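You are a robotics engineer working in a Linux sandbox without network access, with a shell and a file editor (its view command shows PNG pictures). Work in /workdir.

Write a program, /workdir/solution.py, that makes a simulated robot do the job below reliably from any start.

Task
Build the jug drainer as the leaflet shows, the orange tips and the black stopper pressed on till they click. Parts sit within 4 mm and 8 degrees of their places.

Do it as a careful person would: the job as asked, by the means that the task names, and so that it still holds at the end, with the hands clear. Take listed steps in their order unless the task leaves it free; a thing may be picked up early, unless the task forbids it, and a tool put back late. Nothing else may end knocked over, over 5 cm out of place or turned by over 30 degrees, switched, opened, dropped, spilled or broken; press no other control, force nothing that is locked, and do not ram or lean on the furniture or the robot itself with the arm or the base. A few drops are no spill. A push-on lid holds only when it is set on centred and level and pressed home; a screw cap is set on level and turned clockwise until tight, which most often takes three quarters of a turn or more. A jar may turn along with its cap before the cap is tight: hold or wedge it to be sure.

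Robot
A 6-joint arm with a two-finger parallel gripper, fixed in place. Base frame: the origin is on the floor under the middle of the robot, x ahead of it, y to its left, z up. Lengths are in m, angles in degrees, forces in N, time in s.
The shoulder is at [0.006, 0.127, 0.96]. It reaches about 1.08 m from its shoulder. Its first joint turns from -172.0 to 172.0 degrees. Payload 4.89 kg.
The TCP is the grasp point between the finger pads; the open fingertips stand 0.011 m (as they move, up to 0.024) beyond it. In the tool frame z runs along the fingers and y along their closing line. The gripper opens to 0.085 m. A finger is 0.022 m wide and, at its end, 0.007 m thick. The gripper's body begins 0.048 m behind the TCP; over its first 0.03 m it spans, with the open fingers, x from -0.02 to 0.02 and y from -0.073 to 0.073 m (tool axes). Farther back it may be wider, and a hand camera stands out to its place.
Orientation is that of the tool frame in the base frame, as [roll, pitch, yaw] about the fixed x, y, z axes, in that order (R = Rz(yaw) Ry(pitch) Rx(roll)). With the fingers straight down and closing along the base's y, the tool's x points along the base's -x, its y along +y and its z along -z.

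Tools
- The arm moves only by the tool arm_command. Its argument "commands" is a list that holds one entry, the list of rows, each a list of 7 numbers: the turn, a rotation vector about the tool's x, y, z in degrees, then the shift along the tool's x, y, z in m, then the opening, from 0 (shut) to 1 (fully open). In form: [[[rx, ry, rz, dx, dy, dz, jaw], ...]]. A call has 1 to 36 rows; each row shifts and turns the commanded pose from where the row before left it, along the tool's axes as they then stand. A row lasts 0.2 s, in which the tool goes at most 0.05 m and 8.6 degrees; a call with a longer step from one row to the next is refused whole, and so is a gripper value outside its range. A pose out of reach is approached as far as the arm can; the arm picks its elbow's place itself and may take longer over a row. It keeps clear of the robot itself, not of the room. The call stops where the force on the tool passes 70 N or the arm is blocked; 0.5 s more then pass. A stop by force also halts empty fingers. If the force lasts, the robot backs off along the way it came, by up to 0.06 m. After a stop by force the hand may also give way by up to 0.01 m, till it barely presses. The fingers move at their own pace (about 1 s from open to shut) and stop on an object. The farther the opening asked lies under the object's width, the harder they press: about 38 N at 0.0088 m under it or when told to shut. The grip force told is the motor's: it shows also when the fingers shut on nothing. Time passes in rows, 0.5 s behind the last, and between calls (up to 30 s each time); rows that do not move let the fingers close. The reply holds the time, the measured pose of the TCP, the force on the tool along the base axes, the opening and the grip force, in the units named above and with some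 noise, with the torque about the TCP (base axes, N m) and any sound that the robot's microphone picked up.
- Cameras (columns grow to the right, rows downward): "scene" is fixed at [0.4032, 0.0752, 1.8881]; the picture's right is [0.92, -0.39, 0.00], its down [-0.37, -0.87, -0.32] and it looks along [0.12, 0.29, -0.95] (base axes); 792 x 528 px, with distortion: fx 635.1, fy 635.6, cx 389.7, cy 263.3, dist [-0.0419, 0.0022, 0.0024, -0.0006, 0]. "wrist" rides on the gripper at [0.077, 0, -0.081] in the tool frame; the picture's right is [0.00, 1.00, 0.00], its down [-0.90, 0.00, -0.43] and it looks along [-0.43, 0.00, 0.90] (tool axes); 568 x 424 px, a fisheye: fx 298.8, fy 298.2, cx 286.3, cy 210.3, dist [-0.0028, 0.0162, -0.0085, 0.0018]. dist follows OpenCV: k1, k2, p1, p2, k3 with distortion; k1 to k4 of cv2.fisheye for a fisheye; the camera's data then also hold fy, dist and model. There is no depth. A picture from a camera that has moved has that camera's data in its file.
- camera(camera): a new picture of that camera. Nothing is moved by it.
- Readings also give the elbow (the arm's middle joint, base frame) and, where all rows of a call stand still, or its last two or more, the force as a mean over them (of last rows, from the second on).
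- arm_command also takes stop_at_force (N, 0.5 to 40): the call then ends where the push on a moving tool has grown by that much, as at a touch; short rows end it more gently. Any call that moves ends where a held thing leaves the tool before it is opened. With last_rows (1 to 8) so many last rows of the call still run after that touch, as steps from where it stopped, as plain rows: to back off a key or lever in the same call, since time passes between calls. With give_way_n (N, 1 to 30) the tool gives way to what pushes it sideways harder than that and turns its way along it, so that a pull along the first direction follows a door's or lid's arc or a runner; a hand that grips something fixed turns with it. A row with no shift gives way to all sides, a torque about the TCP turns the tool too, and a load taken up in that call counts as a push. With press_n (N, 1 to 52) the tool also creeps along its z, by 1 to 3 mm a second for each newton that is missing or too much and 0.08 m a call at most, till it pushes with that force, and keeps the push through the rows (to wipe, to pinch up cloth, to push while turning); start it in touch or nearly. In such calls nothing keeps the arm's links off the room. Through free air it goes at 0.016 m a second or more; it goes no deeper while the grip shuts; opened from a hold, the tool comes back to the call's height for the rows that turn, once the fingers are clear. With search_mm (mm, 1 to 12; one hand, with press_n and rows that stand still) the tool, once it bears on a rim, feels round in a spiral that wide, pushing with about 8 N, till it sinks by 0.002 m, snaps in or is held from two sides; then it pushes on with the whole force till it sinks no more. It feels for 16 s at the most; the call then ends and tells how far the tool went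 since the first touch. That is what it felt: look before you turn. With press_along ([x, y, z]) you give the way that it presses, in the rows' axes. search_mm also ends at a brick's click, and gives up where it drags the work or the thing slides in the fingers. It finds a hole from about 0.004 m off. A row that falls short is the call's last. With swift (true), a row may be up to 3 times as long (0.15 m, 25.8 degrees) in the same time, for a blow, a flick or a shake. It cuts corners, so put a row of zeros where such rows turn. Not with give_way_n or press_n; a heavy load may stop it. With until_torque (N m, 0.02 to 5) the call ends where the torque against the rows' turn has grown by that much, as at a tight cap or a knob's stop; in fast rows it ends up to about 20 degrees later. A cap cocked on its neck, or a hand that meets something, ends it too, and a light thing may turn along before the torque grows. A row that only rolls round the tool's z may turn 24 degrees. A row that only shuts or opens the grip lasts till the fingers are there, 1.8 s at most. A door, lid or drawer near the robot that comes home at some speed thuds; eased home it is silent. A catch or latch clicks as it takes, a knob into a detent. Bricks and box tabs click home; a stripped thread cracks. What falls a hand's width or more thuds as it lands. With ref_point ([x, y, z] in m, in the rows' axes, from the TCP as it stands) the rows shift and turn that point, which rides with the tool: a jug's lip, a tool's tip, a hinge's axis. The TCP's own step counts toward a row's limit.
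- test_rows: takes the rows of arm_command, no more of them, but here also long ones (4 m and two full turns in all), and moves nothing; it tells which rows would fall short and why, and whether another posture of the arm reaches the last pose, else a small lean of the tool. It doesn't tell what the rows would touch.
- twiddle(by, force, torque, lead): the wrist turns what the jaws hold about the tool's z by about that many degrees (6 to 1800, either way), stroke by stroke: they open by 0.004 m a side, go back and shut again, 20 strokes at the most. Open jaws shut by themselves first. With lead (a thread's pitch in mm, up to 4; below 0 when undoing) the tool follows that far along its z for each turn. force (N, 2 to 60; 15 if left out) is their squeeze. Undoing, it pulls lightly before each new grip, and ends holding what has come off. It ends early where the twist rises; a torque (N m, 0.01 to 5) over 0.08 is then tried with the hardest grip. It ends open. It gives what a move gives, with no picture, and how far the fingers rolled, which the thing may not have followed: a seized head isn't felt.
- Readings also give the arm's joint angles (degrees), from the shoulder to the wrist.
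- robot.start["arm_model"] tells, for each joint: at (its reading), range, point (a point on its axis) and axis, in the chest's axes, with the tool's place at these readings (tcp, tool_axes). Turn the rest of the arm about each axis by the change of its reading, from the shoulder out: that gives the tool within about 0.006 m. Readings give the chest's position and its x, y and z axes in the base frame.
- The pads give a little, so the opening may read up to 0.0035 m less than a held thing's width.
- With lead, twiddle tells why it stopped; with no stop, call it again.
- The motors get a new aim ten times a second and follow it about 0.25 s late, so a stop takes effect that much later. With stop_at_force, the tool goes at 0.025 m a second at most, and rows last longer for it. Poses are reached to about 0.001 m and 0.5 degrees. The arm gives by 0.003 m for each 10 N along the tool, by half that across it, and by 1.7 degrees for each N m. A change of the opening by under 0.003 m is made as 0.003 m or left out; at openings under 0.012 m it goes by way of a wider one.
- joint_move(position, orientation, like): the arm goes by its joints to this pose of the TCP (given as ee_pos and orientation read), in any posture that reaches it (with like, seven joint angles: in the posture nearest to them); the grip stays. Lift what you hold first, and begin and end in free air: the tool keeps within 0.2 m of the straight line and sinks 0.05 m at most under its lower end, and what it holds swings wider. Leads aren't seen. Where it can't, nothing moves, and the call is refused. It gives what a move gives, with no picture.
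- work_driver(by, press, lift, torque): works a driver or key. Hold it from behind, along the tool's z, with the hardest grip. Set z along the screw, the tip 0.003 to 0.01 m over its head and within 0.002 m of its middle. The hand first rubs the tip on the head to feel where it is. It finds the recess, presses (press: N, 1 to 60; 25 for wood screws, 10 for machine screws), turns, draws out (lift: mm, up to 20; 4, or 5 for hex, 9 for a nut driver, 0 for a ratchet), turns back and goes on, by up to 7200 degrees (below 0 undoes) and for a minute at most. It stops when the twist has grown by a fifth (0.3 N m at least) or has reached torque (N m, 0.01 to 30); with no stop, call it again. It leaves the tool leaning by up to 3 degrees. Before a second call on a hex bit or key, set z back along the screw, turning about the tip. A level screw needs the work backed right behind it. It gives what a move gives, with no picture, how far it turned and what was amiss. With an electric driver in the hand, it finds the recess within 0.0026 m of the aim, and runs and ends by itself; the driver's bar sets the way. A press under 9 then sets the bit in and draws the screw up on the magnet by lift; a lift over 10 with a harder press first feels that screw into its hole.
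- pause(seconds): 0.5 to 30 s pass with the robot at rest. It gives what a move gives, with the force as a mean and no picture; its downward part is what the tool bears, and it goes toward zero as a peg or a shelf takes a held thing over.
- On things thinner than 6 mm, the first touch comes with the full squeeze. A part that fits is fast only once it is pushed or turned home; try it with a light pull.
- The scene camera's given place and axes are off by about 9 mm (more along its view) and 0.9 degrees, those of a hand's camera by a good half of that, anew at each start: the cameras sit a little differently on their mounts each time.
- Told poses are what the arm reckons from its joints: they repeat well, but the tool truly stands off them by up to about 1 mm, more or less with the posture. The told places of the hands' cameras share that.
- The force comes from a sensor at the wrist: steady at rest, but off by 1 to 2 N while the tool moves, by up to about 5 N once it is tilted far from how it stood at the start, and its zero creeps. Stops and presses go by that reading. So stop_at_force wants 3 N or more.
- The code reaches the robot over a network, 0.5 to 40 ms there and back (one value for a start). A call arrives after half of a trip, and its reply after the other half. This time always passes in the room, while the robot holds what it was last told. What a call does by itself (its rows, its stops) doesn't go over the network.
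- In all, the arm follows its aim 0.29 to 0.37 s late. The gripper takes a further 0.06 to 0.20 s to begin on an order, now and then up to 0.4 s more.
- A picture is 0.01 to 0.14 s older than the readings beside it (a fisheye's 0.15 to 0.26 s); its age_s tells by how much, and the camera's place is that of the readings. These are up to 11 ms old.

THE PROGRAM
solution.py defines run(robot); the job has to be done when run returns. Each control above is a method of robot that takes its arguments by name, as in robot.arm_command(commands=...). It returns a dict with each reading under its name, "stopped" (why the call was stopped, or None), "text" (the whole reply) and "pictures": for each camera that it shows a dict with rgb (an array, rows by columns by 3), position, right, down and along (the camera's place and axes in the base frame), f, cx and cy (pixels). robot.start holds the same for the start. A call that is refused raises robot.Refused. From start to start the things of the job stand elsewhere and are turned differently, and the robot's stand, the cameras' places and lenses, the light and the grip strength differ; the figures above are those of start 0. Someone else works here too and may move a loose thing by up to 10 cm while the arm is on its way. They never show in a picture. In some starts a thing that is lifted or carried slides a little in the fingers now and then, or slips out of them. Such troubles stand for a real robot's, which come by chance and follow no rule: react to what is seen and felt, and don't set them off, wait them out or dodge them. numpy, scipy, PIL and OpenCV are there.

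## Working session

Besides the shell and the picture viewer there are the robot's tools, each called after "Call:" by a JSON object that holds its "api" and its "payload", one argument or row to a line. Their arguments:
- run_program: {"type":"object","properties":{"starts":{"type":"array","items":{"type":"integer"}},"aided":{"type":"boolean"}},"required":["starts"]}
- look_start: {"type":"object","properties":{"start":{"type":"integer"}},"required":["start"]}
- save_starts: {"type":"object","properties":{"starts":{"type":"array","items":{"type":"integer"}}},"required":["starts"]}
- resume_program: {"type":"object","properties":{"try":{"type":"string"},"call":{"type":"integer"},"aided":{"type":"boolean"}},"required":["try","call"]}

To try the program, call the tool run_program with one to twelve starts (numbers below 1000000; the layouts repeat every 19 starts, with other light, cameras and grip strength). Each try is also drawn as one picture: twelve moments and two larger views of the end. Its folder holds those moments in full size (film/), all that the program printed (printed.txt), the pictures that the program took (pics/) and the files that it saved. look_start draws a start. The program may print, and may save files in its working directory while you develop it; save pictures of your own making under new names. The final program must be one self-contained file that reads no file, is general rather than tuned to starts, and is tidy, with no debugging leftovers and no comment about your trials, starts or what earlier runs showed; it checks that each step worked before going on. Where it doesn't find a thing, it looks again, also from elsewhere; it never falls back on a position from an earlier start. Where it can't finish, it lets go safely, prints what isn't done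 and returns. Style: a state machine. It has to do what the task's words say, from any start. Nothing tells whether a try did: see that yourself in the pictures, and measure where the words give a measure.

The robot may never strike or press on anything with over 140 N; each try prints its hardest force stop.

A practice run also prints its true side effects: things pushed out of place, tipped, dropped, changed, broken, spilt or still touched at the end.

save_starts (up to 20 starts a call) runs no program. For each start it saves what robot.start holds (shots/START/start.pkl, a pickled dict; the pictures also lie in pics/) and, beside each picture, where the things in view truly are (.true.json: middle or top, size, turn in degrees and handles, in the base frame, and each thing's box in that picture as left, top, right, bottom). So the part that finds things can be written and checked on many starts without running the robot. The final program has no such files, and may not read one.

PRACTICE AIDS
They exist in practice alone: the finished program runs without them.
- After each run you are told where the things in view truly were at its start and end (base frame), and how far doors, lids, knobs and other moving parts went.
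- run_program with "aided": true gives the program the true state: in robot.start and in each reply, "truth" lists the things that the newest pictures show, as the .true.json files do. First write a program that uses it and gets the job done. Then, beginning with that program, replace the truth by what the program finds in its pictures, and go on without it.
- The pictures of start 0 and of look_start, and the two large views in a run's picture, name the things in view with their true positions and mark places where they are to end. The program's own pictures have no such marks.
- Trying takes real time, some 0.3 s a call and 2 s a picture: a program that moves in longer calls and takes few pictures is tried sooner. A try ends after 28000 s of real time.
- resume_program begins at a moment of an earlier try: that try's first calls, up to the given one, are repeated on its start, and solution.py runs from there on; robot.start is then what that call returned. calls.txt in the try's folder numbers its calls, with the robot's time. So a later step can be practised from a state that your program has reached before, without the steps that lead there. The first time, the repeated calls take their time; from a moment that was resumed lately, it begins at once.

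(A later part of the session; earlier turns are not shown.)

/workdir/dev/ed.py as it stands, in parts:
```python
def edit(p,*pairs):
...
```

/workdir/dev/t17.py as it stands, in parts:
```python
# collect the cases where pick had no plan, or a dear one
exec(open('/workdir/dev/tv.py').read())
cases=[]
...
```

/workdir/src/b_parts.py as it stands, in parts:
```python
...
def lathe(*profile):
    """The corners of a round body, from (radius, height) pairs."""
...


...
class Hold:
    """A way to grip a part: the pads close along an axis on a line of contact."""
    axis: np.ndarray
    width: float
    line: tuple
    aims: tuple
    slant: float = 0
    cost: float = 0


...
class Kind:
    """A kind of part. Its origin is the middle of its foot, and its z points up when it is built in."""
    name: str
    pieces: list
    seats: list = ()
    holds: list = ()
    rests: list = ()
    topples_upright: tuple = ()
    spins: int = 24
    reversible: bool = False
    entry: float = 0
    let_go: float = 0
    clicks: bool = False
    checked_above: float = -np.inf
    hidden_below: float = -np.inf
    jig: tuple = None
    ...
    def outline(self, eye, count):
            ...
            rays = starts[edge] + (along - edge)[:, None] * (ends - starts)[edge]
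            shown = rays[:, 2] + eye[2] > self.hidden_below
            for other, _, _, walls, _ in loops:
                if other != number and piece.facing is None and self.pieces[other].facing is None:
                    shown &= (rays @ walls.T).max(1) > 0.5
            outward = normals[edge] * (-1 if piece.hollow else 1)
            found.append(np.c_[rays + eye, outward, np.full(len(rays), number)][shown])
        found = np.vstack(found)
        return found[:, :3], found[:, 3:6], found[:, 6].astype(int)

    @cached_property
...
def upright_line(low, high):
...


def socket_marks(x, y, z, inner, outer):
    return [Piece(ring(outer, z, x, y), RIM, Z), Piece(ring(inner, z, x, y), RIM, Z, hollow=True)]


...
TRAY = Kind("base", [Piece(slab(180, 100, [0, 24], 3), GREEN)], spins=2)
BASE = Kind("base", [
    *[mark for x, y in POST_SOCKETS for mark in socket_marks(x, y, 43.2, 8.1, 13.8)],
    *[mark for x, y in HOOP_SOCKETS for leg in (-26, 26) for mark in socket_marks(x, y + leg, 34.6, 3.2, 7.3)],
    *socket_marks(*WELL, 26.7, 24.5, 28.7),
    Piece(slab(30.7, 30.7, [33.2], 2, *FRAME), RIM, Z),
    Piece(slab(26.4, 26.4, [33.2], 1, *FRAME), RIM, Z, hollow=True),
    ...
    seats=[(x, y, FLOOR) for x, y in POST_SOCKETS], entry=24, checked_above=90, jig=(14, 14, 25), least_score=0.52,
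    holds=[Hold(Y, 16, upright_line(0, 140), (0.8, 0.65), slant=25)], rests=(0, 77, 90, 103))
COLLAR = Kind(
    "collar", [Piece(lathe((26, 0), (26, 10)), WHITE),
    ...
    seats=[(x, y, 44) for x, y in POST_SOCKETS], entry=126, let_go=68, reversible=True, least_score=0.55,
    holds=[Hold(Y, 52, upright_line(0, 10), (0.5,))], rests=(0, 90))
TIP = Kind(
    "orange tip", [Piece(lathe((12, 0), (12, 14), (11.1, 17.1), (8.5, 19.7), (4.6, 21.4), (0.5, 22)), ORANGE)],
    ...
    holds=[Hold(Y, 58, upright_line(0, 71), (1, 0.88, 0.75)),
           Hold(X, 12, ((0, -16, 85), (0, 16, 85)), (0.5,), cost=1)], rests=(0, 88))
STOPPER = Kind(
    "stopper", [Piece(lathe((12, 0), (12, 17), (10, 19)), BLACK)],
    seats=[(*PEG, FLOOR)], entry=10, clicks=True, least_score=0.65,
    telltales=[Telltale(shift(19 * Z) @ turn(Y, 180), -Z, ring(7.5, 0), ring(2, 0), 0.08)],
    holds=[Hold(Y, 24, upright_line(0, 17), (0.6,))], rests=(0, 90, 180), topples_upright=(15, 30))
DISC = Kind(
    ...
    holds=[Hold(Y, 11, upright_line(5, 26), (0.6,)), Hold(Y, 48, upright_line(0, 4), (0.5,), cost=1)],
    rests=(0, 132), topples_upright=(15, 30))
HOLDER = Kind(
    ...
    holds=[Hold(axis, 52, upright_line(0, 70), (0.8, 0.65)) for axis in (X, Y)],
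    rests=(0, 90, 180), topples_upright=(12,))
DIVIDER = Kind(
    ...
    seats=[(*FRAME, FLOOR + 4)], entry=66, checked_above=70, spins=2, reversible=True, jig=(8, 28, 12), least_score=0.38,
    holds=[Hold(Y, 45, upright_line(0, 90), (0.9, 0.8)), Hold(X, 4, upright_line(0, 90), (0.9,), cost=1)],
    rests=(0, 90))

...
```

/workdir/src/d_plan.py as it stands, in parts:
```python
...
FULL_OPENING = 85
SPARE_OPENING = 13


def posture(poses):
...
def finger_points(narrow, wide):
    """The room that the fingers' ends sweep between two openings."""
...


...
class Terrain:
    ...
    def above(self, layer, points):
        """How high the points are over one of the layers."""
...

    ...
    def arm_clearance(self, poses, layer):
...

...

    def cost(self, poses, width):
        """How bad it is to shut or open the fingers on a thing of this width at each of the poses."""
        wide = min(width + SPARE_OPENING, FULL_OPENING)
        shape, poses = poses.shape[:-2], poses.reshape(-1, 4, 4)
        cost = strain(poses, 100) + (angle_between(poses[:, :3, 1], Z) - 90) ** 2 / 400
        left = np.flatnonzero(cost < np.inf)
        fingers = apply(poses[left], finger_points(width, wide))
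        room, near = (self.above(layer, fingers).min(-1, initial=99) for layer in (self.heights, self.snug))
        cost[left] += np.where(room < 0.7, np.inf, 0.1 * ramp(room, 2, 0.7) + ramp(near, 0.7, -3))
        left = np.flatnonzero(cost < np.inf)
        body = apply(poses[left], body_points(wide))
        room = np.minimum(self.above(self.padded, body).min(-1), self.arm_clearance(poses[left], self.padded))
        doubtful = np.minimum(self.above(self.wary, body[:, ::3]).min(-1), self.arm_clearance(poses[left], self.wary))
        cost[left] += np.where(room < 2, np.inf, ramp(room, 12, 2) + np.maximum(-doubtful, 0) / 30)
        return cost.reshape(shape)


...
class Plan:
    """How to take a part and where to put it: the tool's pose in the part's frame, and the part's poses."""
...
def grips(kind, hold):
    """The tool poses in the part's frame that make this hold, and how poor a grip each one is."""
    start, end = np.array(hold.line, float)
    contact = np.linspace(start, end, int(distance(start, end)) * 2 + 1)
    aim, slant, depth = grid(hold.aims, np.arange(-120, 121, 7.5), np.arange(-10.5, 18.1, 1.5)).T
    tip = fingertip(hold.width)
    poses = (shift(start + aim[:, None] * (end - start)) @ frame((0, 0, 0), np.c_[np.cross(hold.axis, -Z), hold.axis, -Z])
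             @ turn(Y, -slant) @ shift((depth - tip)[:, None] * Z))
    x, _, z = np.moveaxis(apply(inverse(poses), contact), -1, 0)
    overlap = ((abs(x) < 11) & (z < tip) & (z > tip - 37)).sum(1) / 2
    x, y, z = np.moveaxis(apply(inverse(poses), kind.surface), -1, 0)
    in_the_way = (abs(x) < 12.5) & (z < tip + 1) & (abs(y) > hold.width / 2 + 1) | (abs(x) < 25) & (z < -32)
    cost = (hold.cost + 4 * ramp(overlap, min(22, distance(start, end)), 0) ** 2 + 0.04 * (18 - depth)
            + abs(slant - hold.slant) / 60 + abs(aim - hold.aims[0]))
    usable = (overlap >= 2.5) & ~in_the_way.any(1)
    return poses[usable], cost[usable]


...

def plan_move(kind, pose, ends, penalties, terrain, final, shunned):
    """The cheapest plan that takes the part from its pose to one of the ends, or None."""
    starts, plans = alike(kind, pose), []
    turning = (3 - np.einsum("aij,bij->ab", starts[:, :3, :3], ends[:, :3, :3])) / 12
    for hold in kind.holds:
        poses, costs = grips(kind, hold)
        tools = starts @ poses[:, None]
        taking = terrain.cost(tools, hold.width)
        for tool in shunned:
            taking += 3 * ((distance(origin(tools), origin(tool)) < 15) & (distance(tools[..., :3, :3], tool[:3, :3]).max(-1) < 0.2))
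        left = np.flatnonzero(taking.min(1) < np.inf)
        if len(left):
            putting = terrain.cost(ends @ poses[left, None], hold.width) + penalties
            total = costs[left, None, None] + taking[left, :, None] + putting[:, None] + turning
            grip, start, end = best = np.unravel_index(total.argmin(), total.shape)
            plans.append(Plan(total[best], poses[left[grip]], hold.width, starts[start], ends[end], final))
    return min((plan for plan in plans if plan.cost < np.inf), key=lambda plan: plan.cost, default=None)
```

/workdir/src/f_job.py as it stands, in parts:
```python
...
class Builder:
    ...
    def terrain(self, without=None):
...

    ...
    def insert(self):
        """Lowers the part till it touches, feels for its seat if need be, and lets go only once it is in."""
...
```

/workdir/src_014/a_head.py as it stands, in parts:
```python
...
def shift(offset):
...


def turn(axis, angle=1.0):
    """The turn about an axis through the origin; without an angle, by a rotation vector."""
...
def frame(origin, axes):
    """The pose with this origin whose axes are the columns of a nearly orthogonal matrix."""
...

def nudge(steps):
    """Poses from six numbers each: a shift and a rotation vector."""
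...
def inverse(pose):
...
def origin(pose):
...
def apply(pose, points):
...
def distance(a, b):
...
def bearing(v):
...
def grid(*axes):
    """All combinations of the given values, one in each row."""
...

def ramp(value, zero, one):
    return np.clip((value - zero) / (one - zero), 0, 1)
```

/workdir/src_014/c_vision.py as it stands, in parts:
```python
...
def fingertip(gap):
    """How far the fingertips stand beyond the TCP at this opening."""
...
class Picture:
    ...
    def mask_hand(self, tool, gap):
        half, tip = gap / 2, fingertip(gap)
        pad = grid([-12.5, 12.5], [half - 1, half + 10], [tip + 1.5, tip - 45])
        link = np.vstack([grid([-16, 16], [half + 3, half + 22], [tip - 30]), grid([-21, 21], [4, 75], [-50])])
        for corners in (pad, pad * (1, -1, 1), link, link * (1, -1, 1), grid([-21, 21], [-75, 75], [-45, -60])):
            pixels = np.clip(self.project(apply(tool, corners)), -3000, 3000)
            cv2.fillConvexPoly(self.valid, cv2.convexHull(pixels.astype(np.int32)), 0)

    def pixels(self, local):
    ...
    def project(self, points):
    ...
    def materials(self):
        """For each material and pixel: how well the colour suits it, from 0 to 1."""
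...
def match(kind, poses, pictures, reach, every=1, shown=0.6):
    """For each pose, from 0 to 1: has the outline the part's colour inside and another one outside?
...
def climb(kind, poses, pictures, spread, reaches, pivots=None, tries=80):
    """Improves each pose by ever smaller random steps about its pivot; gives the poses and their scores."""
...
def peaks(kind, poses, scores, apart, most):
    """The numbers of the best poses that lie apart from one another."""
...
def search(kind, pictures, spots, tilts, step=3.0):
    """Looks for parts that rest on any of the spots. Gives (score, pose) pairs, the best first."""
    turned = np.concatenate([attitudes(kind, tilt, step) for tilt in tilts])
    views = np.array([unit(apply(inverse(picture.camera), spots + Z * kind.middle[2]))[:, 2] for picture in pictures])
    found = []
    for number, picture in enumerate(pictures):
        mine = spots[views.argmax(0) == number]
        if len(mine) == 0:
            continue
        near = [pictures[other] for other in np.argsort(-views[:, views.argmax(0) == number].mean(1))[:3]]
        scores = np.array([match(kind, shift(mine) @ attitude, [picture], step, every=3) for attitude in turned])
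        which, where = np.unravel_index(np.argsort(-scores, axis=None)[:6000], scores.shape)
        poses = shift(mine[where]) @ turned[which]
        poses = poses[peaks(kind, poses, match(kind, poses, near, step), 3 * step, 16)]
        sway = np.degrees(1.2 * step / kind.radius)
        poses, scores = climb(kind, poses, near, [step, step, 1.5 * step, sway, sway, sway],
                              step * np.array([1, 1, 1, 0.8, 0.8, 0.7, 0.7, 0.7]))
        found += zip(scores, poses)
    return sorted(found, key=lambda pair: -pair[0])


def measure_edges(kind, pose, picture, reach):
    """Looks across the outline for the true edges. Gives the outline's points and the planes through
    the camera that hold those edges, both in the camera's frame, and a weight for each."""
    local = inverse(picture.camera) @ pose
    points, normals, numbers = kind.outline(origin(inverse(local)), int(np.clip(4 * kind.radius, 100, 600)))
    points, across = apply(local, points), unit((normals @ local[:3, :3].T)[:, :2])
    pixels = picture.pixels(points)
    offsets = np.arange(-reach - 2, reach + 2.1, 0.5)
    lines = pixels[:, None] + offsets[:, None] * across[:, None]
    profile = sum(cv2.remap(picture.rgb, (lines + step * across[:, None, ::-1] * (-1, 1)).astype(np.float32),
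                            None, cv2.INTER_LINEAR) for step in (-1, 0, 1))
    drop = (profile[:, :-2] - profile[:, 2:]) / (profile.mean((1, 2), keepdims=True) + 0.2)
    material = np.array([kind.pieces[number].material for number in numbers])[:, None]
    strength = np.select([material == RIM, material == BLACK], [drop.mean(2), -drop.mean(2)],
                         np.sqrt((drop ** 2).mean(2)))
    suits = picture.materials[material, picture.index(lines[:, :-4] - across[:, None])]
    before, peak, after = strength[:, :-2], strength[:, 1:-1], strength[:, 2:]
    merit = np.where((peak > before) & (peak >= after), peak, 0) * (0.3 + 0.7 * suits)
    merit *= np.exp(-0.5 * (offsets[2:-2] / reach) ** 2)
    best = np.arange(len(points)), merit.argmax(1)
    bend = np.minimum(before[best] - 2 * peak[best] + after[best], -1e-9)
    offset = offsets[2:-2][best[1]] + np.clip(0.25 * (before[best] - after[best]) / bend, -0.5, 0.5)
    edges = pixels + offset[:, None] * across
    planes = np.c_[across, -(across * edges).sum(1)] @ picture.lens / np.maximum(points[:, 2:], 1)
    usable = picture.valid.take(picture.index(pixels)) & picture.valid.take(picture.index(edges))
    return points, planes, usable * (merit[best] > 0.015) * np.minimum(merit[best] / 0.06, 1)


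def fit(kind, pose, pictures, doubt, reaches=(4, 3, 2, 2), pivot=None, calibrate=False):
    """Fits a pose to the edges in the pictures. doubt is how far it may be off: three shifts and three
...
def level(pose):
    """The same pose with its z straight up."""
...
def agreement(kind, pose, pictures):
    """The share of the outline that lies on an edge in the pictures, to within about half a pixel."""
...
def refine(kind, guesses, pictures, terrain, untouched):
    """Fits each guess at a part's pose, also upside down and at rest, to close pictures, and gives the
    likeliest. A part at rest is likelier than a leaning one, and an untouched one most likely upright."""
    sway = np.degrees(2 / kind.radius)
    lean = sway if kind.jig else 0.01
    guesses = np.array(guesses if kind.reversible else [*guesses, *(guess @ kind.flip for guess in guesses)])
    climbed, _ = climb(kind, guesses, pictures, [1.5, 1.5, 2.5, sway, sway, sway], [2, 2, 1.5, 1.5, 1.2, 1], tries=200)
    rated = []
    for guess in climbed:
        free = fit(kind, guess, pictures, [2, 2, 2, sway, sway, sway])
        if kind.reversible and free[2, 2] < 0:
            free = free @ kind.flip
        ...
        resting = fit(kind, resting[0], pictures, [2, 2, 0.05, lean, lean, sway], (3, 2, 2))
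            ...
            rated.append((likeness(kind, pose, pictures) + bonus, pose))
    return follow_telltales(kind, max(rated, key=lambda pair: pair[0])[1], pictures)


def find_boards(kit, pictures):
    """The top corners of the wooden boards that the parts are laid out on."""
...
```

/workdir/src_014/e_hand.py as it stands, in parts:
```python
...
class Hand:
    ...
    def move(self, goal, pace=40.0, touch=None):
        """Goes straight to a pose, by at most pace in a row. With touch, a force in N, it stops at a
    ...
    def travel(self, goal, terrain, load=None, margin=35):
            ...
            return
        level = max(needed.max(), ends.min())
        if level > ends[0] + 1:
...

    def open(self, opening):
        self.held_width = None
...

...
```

View /workdir/view/a.png

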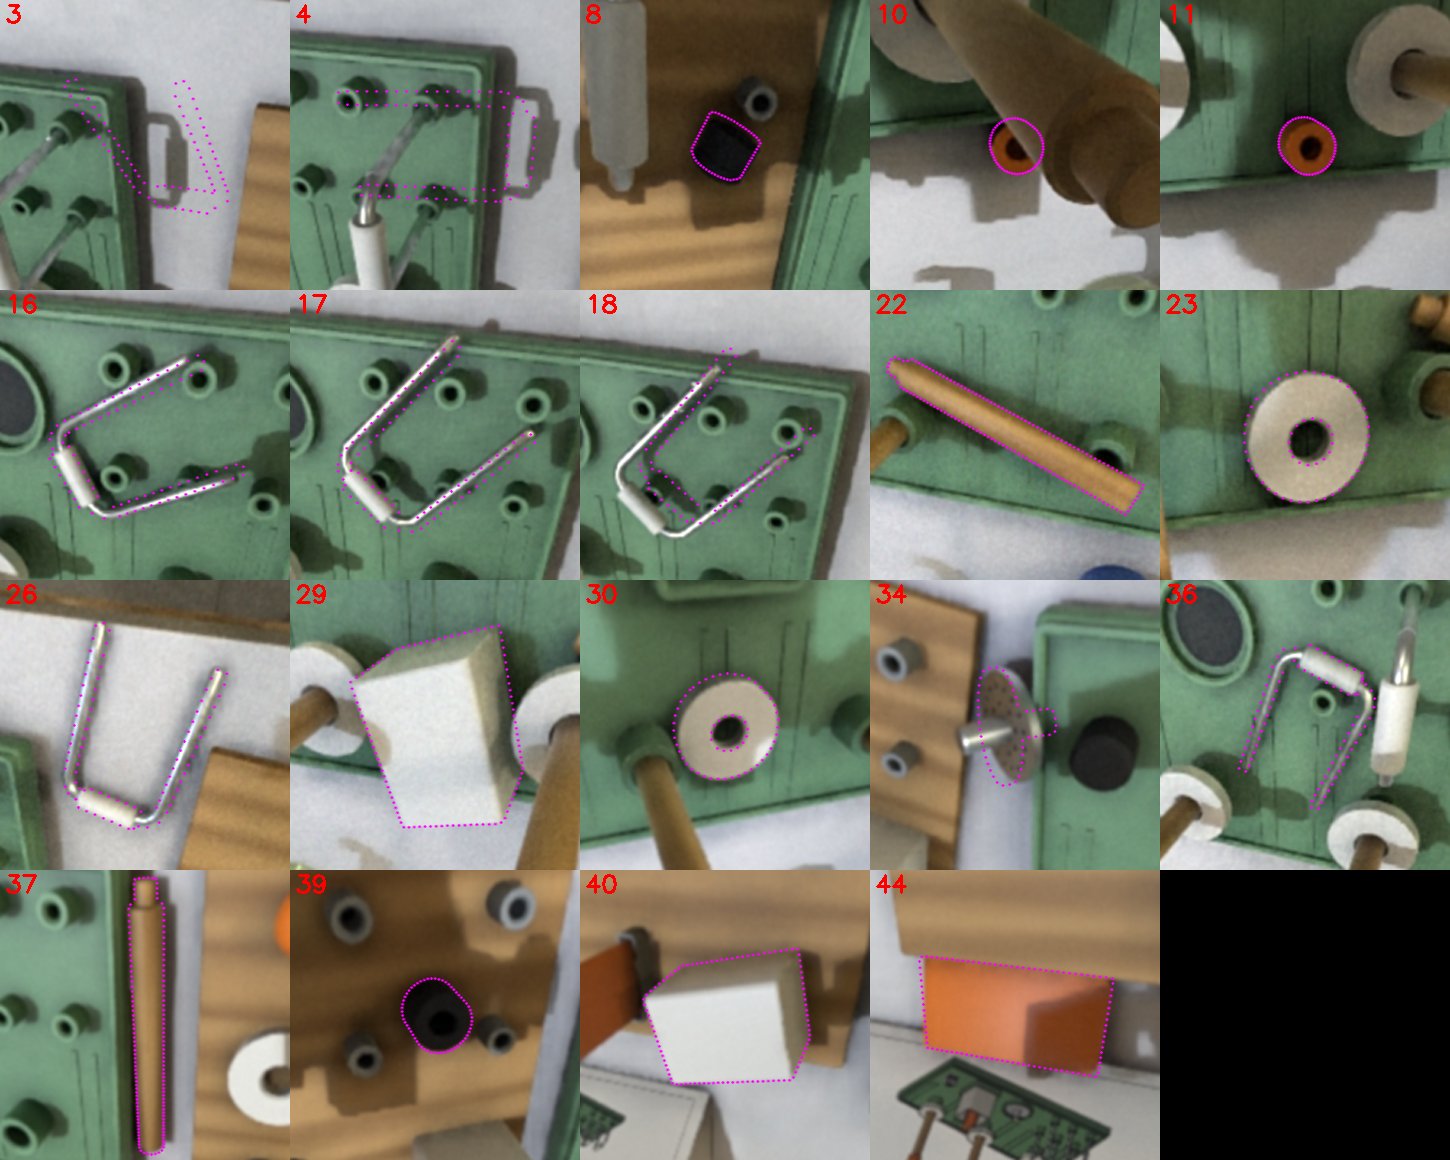

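```bash
cd /workdir && python dev/v.py 015_start20 1099 1135; python dev/v.py 015_start21 1623 1660| cut -c1-600;  python dev/v.py 015_start23 1265 1300| cut -c1-600; python dev/v.py 015_start24 900 1016; python dev/v.py 015_start24 1165 1230| cut -c1-400; python dev/v.py 015_start21 865 931
```

```text
drain disc 0: |LOCAT1099 [454.9 -63.9 13. ] tilt 0 ERR [-0.6 -0.1 0.8]/ 0 |PICK1103 c3.7F w 11 lean 0->0 gap 12.0 [-0. -0. 34.6] |SET_D1110 F z 745.2
drain disc 0: |LOCAT1115 [570.5 -0.4 13. ] tilt 0 ERR [-0.8 -0.5 0.8]/ 0 |PICK1120 c3.2F w 11 lean 0->0 gap 12.0 [-0. -0. 30.3] |SET_D1127 F z 741.2
drain disc 0: |LOCAT1131 [569.5 -0.5 13. ] tilt 0 ERR [-0.6 0. 0.8]/ 0

drain disc 0: |LOCAT1623 [468.3 -28.3 15.3] tilt 2 ERR [-0.5 1.7 4.1]/ 0 |PICK1627 c0.6T w 11 lean 2->0 gap 11.9 [0. -0. 33.2] |CARRY1634 > 1636 {} {'thud'} [1.6, -1.0, 1.0] z 865.0 DROPPED at [20.2 -51.2 153.2] EXC Slipped err [504.6 463.7 865. ] self.carry_to(shift((self.kind.entry - self.kind.let_go + 20) * Z) @ s |RECOV1636 |SEEK1639 [-71.5 56.3 53.3] tilt 95 ERR [812.3 -1626.5 752.1]/ 0
drain disc 0: |LOCAT1647 [-71.5 56.3 53.3] tilt 95 ERR [812.3 -1626.5 752.1]/ 0 |SEEK1657 [-88.4 -68.6 57.7] tilt 89 ERR [711.7 -1702.5 756.5]/ 0

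drain disc 0: |LOCAT1265 [513.1 -96.7 13. ] tilt 0 ERR [-0.4 0.3 0.6]/ 0 |PICK1271 c0.4T w 11 lean 0->0 gap 12.0 [-0. -0. 32.] |CARRY1278 > 1280 {} {'thud'} [0.1, -0.2, -0.1] z 865.5 DROPPED at [68.9 -57.8 154.9] EXC Slipped err [544.5 288.5 865.5] self.carry_to(shift((self.kind.entry - self.kind.let_go + 20) * Z) @ s |RECOV1280 > 1281 {} {'thud'} [0.0, 0.0, 0.4] z 865.5 |SEEK1283 [-15.5 23.3 36.9] tilt 107 ERR [734.7 -1883.9 734.4]/ 132
drain disc 0: |LOCAT1291 [-15.5 23.3 36.9] tilt 107 ERR [734.7 -1883.9 734.4]/ 132 |SEEK1299 [-123.8 -106.3 27.6] tilt 89 ERR [567.6 -1908.2 725.2]/ 132

hoop 1: |CARRY902 DROPPED at [170.9 -60.4 120.6] EXC Slipped err [500.8 327.5 831.3] self.carry_to(shift((self.kind.entry - self.kind.let_go + 20) * Z) @ s |RECOV904 |SEEK907 [232.3 -62.9 10.8] tilt 88 ERR [0.1 -1.1 -0.6]/ 90
hoop 1: |LOCAT915 [232.1 -63.3 13.6] tilt 92 ERR [-0.3 -1.3 2.3]/ 90 |PICK921 c6.0T w 58 lean 32->60 gap 57.7 [-15. 0. 71.4] |CARRY928 |ALIGN931 slip [-1.4 -0. -0.9] [0. -0. -0.] goal z 803.7 |INSER933 F z 816.3 |ALIGN935 slip [0.4 -0. 0. ] [0. -0.9 -0. ] goal z 801.7 |INSER939 F z 817.4 > 941 {P10, S4} {went: [-0.0028, 0.0008, -0.0062]} [-1.2, -1.5, 8.0] z 810.8 > 943 {P8, } {} [-1.8, -2.3, 8.8] z 810.8 |VERIF946 [-119.8 -56.4 65.4] tilt 2 ERR [-0.2 -3.4 0.1]/ 4 seat 1
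hoop 2: |LOCAT951 [363.9 -73.8 54.5] tilt 0 ERR [-0.4 -0.6 1.2]/ 0 |PICK955 c0.3T w 58 lean 0->0 gap 57.7 [0. -0. 63.3] |CARRY962 |ALIGN965 slip [-0.7 0. 2.5] [-0. 3.6 -0. ] goal z 791.5 |INSER971 F z 810.1 |ALIGN973 slip [-0.9 0. -1.3] [0. 4. -0.] goal z 795.2 |INSER975 F z 808.8 > 977 {P10, S4} {went: [-0.001, -0.0046, -0.0023]} [6.9, 5.6, 5.3] z 791.6 > 979 {P8, } {} [6.1, 5.8, 6.2] z 791.6 |VERIF982 [-77. -56.7 65.6] tilt 6 ERR [0.6 -0.2 0.2]/ 5
hoop 2: |LOCAT988 [-77.1 -57.2 65.1] tilt 4 ERR [0.1 -0.5 -0.2]/ 5 |PICK992 c0.4T w 58 lean 4->0 gap 57.7 [0. -0. 64.4] |CARRY999 |ALIGN1002 slip [2. 0. -0.2] [-0. -0.7 -0. ] goal z 795.3 |INSER1006 F z 794.7 > 1008 {P8, } {} [-1.4, -0.5, 6.6] z 794.7 |VERIF1011 [-80. -57.7 65.2] tilt 0 ERR [-0.2 -0.8 0.8]/ 0 seat 2

drain disc 0: |CARRY1169 DROPPED at [72.3 -56.3 92.2] EXC Slipped err [434.6 400.6 802.9] self.carry_to(shift((self.kind.entry - self.kind.let_go + 20) * Z) @ s |RECOV1171 |SEEK1174 [101.3 26.7 43.3] tilt 105 ERR [-11.9 125.2 19. ]/ 42
drain disc 0: |LOCAT1182 [101.3 26.7 43.3] tilt 105 ERR [-11.9 125.2 19. ]/ 42 |SEEK1190 [184.7 -54.9 9.9] tilt 132 ERR [-11.6 8.5 -14.4]/ 42
drain disc 0: |LOCAT1197 [186. -54.6 15.3] tilt 129 ERR [-10.4 7.7 -9.1]/ 42 |PICK1203 |SEEK1203 [116. 33.4 32.6] tilt 114 ERR [3.2 119.3 8.3]/ 42
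drain disc 0: |LOCAT1210 [116. 33.4 32.6] tilt 114 ERR [3.2 119.3 8.3]/ 42 |SEEK1220 [76.7 -92.6 56.4] tilt 98 ERR [-114.2 59. 32.1]/ 42
drain disc 0: |LOCAT1227 [76.7 -92.6 56.4] tilt 98 ERR [-114.2 59. 32.1]/ 42

orange tip 2: |LOCAT866 [610. 9.6 12. ] tilt 90 ERR [1.2 1.9 1.8]/ 88 |PICK872 c7.1F w 24 lean 21->45 gap 23.5 [-22. 0.1 12.8] |SET_D879 > 880 {} {'pop'} [1.7, -2.1, -0.7] z 771.1 F z 751.6
orange tip 2: |LOCAT883 [600. 0. 16.5] tilt 30 ERR [-108.6 122.2 6.4]/ 96 |SEEK888 [772.5 -4.3 20.1] tilt 116 ERR [9.8 -3.2 9.9]/ 96
orange tip 2: |LOCAT895 [760.7 -9.4 12. ] tilt 90 ERR [-2.1 1.5 1.8]/ 96 |PICK901 c5.9F w 24 lean 38->23 gap 85.3 [-15.4 0. 18.8]
orange tip 2: |LOCAT904 [762.8 -7.1 12. ] tilt 90 ERR [1. 1.7 1.8]/ 96 |PICK910 c5.9F w 24 lean 38->23 gap 85.3 [-15.4 0. 18.8]
orange tip 2: |LOCAT913 [762.6 -7.4 12. ] tilt 90 ERR [0.6 1.6 1.8]/ 96 |PICK919 c5.9F w 24 lean 38->23 gap 85.3 [-15.4 0. 18.8]
orange tip 2: |LOCAT922 [762.7 -7.3 12. ] tilt 90 ERR [0.8 1.6 1.8]/ 96 |PICK928 c5.9F w 24 lean 38->23 gap 85.3 [-15.4 0. 18.8] |GIVE_931
```

```bash
cd /workdir && export OMP_NUM_THREADS=1 OPENBLAS_NUM_THREADS=1 && cp -r src src_015 && cat > /tmp/e.py <<'E'
import sys;sys.path.insert(0,'/workdir/dev')
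from ed import edit
edit('src/a_head.py',
("def ramp(value, zero, one):",'''def best(pairs):
    """Of (score, thing) pairs, the one with the highest score."""
    return max(pairs, key=lambda pair: pair[0], default=(-np.inf, None))


def ramp(value, zero, one):'''))
edit('src/b_parts.py',
("    holds: list = ()\n","    holds: list = ()\n    makeshifts: list = ()\n"),
("def socket_marks(","""def radial_line(inner, outer, z):
    return (inner, 0, z), (outer, 0, z)


def socket_marks("""),
("slant=25)], rests=(0, 77, 90, 103))","slant=25)],\n    makeshifts=[Hold(Y, 16, upright_line(0, 140), (0.5, 0.35, 0.2, 0.07, 0.93))], rests=(0, 77, 90, 103))"),
("    holds=[Hold(Y, 52, upright_line(0, 10), (0.5,))], rests=(0, 90))","    holds=[Hold(Y, 52, upright_line(0, 10), (0.5,))],\n    makeshifts=[Hold(Z, 10, radial_line(10, 26, 5), (0.5,))], rests=(0, 90))"),
("(0.5,), cost=1)], rests=(0, 88))","""(0.5,), cost=1)],
    makeshifts=[Hold(Z, 12, ((0, -16, 85), (0, 16, 85)), (0.5, 0.25, 0.75)),
                Hold(Y, 6, ((0, 26, 0), (0, 26, 71)), (0.75, 0.9, 0.6, 0.45, 0.3, 0.15))], rests=(0, 88))"""),
("    holds=[Hold(Y, 24, upright_line(0, 17), (0.6,))], rests","    holds=[Hold(Y, 24, upright_line(0, 17), (0.6,))], makeshifts=[Hold(Z, 19, radial_line(-9, 9, 9.5), (0.5,))],\n    rests"),
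("    rests=(0, 132), topples","    makeshifts=[Hold(Z, 4, radial_line(10, 24, 2), (0.6,))], rests=(0, 132), topples"),
("    rests=(0, 90, 180), topples_upright=(12,))","    makeshifts=[Hold(axis, 52, upright_line(0, 70), (0.5, 0.3, 0.12, 0.9)) for axis in (X, Y)],\n    rests=(0, 90, 180), topples_upright=(12,))"),
("(0.9,), cost=1)],\n    rests=(0, 90))","(0.9,), cost=1)],\n    makeshifts=[Hold(Y, 45, upright_line(0, 90), (0.5, 0.65))], rests=(0, 90))"),
)
edit('src/c_vision.py',
("""            pixels = np.clip(self.project(apply(tool, corners)), -3000, 3000)
            cv2.fillConvexPoly(self.valid, cv2.convexHull(pixels.astype(np.int32)), 0)
""","""            cv2.fillConvexPoly(self.valid, self.hull(apply(tool, corners)), 0)

    def discount(self, corners, material):
        \"\"\"Keeps the pixels that a known piece accounts for from counting toward anything else.\"\"\"
        covered = cv2.fillConvexPoly(np.zeros_like(self.valid), self.hull(corners), 1)
        index = np.flatnonzero(cv2.dilate(covered, np.ones((5, 5))))
        self.materials[:, index] *= 1 - self.materials[material, index]

    def hull(self, corners):
        return cv2.convexHull(np.clip(self.project(corners), -3000, 3000).astype(np.int32))
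"""),
(("        scores = np.array([match(kind, shift(mine) @ attitude","        poses = poses[peaks("),
"""        placed = shift(mine[::2] if len(mine) * len(turned) > 300000 else mine)
        scores = np.array([match(kind, placed @ attitude, [picture], step, every=3).astype(np.float32)
                           for attitude in turned])
        top = np.argpartition(scores, -min(6000, scores.size), axis=None)[-6000:]
        poses = placed[top % len(placed)] @ turned[top // len(placed)]
"""),
("    return sorted(found, key=lambda pair: -pair[0])\n","    return found\n"),
("Gives (score, pose) pairs, the best first.","Gives (score, pose) pairs."),
("    best = np.arange(len(points)), merit.argmax(1)","    edge = np.arange(len(points)), merit.argmax(1)"),
("before[best] - 2 * peak[best] + after[best]","before[edge] - 2 * peak[edge] + after[edge]"),
("[best[1]] + np.clip(0.25 * (before[best] - after[best])","[edge[1]] + np.clip(0.25 * (before[edge] - after[edge])"),
("(merit[best] > 0.015) * np.minimum(merit[best] / 0.06, 1)","(merit[edge] > 0.015) * np.minimum(merit[edge] / 0.06, 1)"),
("max(rated, key=lambda pair: pair[0])[1]","best(rated)[1]"),
("def find_boards(",'''def fit_base_and_mount(guess, pictures, reaches):
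    """Fits the camera's mount together with the base, whichever way round that stands.
    Gives how well they agree with the pictures, and the two poses."""
    for picture in pictures:
        picture.camera = picture.told
    tray = fit(TRAY, guess, pictures, [9, 9, 5, 0.01, 0.01, 3], reaches, calibrate=True)
    ways, scores = climb(BASE, tray @ turn(Z, [0, 180]), pictures, [2, 2, 3, 0, 0, 0.3], [2, 2, 2, 1.5, 1.5])
    base = fit(BASE, ways[scores.argmax()], pictures, [5, 5, 5, 0.01, 0.01, 1], (8, 6, 4, 3, 2, 2, 2), calibrate=True)
    return agreement(BASE, base, pictures), (base, inverse(pictures[0].told) @ pictures[0].camera)


def follow_base(base, pictures):
    """Where the base stands now, if it may have been pushed."""
    near = origin(base) + grid(*[np.arange(-150, 151, 6)] * 2, [0])
    trays = shift(near)[:, None] @ shift(-origin(base)) @ base @ turn(Z, np.arange(-16, 17, 2))
    trays = trays.reshape(-1, 4, 4)
    guesses = np.array([base, trays[match(TRAY, trays, pictures, 6).argmax()]])
    guesses, scores = climb(BASE, guesses, pictures, [3, 3, 0, 0, 0, 1], [2.5, 2.5, 2, 2, 1.5, 1.5], tries=300)
    return level(fit(BASE, guesses[scores.argmax()], pictures, [1, 1, 0.01, 0.01, 0.01, 0.3], (3, 2, 2)))


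def find_boards('''))
edit('src/d_plan.py',
("SPARE_OPENING = 13\n","SPARE_OPENING = 13\nLEAST_SPARE_OPENING = 7\n"),
(("    def cost(self, poses, width):","        shape, poses ="),'''    def cost(self, poses, width, wide):
        """How bad it is to shut or open the fingers between two openings at each of the poses."""
'''),
("""        room = np.minimum(self.above(self.padded, body).min(-1), self.arm_clearance(poses[left], self.padded))
        doubtful = np.minimum(self.above(self.wary, body[:, ::3]).min(-1), self.arm_clearance(poses[left], self.wary))
        cost[left] += np.where(room < 2, np.inf, ramp(room, 12, 2) + np.maximum(-doubtful, 0) / 30)
""","""        room, near, doubtful = (np.minimum(self.above(layer, body).min(-1, initial=99), self.arm_clearance(poses[left], layer))
                                for layer in (self.snug, self.padded, self.wary))
        cost[left] += np.where(room < 2, np.inf, ramp(near, 12, 2) + 3 * (near < 2) + np.maximum(-doubtful, 0) / 30)
"""),
("    width: float\n    start","    width: float\n    opening: float\n    start"),
("np.arange(-120, 121, 7.5)","np.arange(-180, 180, 7.5)"),
("""    poses = (shift(start + aim[:, None] * (end - start)) @ frame((0, 0, 0), np.c_[np.cross(hold.axis, -Z), hold.axis, -Z])
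             @ turn(Y, -slant) @ shift((depth - tip)[:, None] * Z))
""","""    ahead = -X if hold.axis @ Z else -Z
    poses = (shift(start + aim[:, None] * (end - start)) @ frame(0 * Z, np.c_[np.cross(hold.axis, ahead), hold.axis, ahead])
             @ turn(Y, -slant) @ shift((depth - tip)[:, None] * Z))
"""),
("    in_the_way = (abs(x) < 12.5) & (z < tip + 1) & (abs(y) > hold.width / 2 + 1) | (abs(x) < 25) & (z < -32)\n",
"""    beside = abs(y) - hold.width / 2
    in_the_way = (abs(x) < 12.5) & (z < tip + 1) & (beside > 1) & (beside < 25 + tip - z) | (abs(x) < 25) & (z < -32)
"""),
(("def plan_move(","\n\n\n") if 0 else "def plan_move(kind, pose, ends, penalties, terrain, final, shunned):",'''def aversion(tools, shunned):
    """The extra cost of tool poses that are like those that have failed."""
    return sum(3 * ((distance(origin(tools), origin(tool)) < 15) & (distance(tools[..., :3, :3], tool[:3, :3]).max(-1) < 0.3))
               for tool in shunned)


def plan_move(kind, pose, ends, penalties, terrain, shunned, final=False, tight=False):'''),
("""    for hold in kind.holds:
        poses, costs = grips(kind, hold)
        tools = starts @ poses[:, None]
        taking = terrain.cost(tools, hold.width)
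        for tool in shunned:
            taking += 3 * ((distance(origin(tools), origin(tool)) < 15) & (distance(tools[..., :3, :3], tool[:3, :3]).max(-1) < 0.2))
""","""    for hold in [*kind.holds, *kind.makeshifts] if tight else kind.holds:
        opening = hold.width + (LEAST_SPARE_OPENING if tight else SPARE_OPENING)
        poses, costs = grips(kind, hold)
        if tight:
            costs = costs - abs(grip_slants(hold, poses) - hold.slant) / 60
        tools = starts @ poses[:, None]
        taking = terrain.cost(tools, hold.width, opening) + aversion(tools, shunned)
""".replace("""        if tight:
            costs = costs - abs(grip_slants(hold, poses) - hold.slant) / 60
""","")),
("terrain.cost(ends @ poses[left, None], hold.width) + penalties","terrain.cost(ends @ poses[left, None], hold.width, opening) + penalties"),
("grip, start, end = best = np","grip, start, end = cheapest = np"),
("Plan(total[best], poses[left[grip]], hold.width, starts","Plan(total[cheapest], poses[left[grip]], hold.width, opening, starts"),
('''"""The cheapest plan that takes the part from its pose to one of the ends, or None."""''','''"""The cheapest plan that takes the part from its pose to one of the ends, or None.
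    In a tight spot, makeshift holds will do, and the fingers open less."""'''),
("abs(slant - hold.slant) / 60","np.minimum(abs(slant - hold.slant), 90) / 60"),
)
open('/workdir/src/d_plan.py','a').write('''
def plan_shove(kind, pose, terrain, shunned):
    """A tool pose beside the part and a level way for it, which shove the part to where it has more room."""
    body, middle = apply(pose, kind.surface), apply(pose, kind.middle)
    floor = body[:, 2].min()
    turns = nudge(np.c_[np.zeros((24, 5)), np.arange(0, 360, 15)])[:, None] @ turn(Y, [180, 160, 200, 140, 220])
    turns = turns.reshape(-1, 4, 4)
    fingers = apply(turns, finger_points(0, 0))
    options = []
    for ahead in turn(Z, bearing(terrain.kit[:3, 0]) + np.arange(0, 360, 15))[:, :3, 0]:
        in_line = abs((body - middle) @ np.cross(Z, ahead)) < 12
        rear = middle + (((body - middle) @ ahead)[in_line].min(initial=0) - 17) * ahead
        ends = fingers[np.arange(len(turns)), fingers[..., 2].argmin(1), 2]
        tools = shift((rear[0], rear[1], floor + 2.5) - np.c_[fingertip(0) * turns[:, :2, 2], ends]) @ turns
        cost = terrain.cost(tools, 0, 0) + aversion(tools, shunned)
        cost[terrain.above(terrain.heights, apply(tools, finger_points(0, 0))).min(1) < 0] = np.inf
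        for length in range(10, 131, 10):
            moved = body + length * ahead
            across = apply(inverse(terrain.kit), middle + length * ahead)[1]
            if terrain.above(terrain.heights, moved).min() < -2.5 or abs(across) > 100 and across * ahead @ terrain.kit[:3, 1] > 0:
                break
            cost = np.maximum(cost, terrain.cost(shift((length + 8) * ahead) @ tools, 0, 0))
            around = moved[::7, None] * (1, 1, 0) + lathe((12, floor + 3), (45, floor + 60))[::2]
            crowding = (terrain.above(terrain.heights, around) < 0).mean()
            if length >= 30 and cost.min() < np.inf:
                options.append((-cost.min() - 40 * crowding - length / 100, (tools[cost.argmin()], (length + 8) * ahead)))
    return best(options)[1]

'''.replace("        cost[terrain.above(terrain.heights, apply(tools, finger_points(0, 0))).min(1) < 0] = np.inf\n",""))
edit('src/e_hand.py',
(("        level = max(needed.max(), ends.min())","    def open("),'''        halves = np.maximum([needed[:31].max(), needed[30:].max()], ends.min())
        if abs(halves[0] - halves[1]) < 70:
            halves[:] = halves.max()
        stations = [(way[0], halves[0]), *([(way[30], halves[0]), (way[30], halves[1])] if np.ptp(halves) else []), (goal, halves[1])]
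        for pose, height in stations:
            pose = shift(max(height - origin(pose)[2], 0) * Z) @ pose
            if distance(pose, self.aim).max() > 1:
                self.move(pose, 40 if load is None else 30)
        cramped = load is not None or needed[-1] > ends[1] + margin - 10
        if halves[1] > ends[1] and self.move(goal, 22, touch=12 if cramped else None):
            raise Blocked

'''))
E
python /tmp/e.py; sed -n '/def travel/,/def open/p' src/e_hand.py
```

```text
    def travel(self, goal, terrain, load=None, margin=35):
        """Goes up, across and down again, so that hand and load pass over everything by the margin."""
        way = sweep(self.aim, goal, np.linspace(0, 1, 60))
        needed = origin(way)[:, 2] + margin - terrain.headroom(way, max(self.gap, self.opening), load)
        ends = origin(way)[[0, -1], 2]
        if np.all(needed <= origin(way)[:, 2] + 5):
            self.move(goal)
            return
        halves = np.maximum([needed[:31].max(), needed[30:].max()], ends.min())
        if abs(halves[0] - halves[1]) < 70:
            halves[:] = halves.max()
        stations = [(way[0], halves[0]), *([(way[30], halves[0]), (way[30], halves[1])] if np.ptp(halves) else []), (goal, halves[1])]
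        for pose, height in stations:
            pose = shift(max(height - origin(pose)[2], 0) * Z) @ pose
            if distance(pose, self.aim).max() > 1:
                self.move(pose, 40 if load is None else 30)
        cramped = load is not None or needed[-1] > ends[1] + margin - 10
        if halves[1] > ends[1] and self.move(goal, 22, touch=12 if cramped else None):
            raise Blocked

    def open(self, opening):
```

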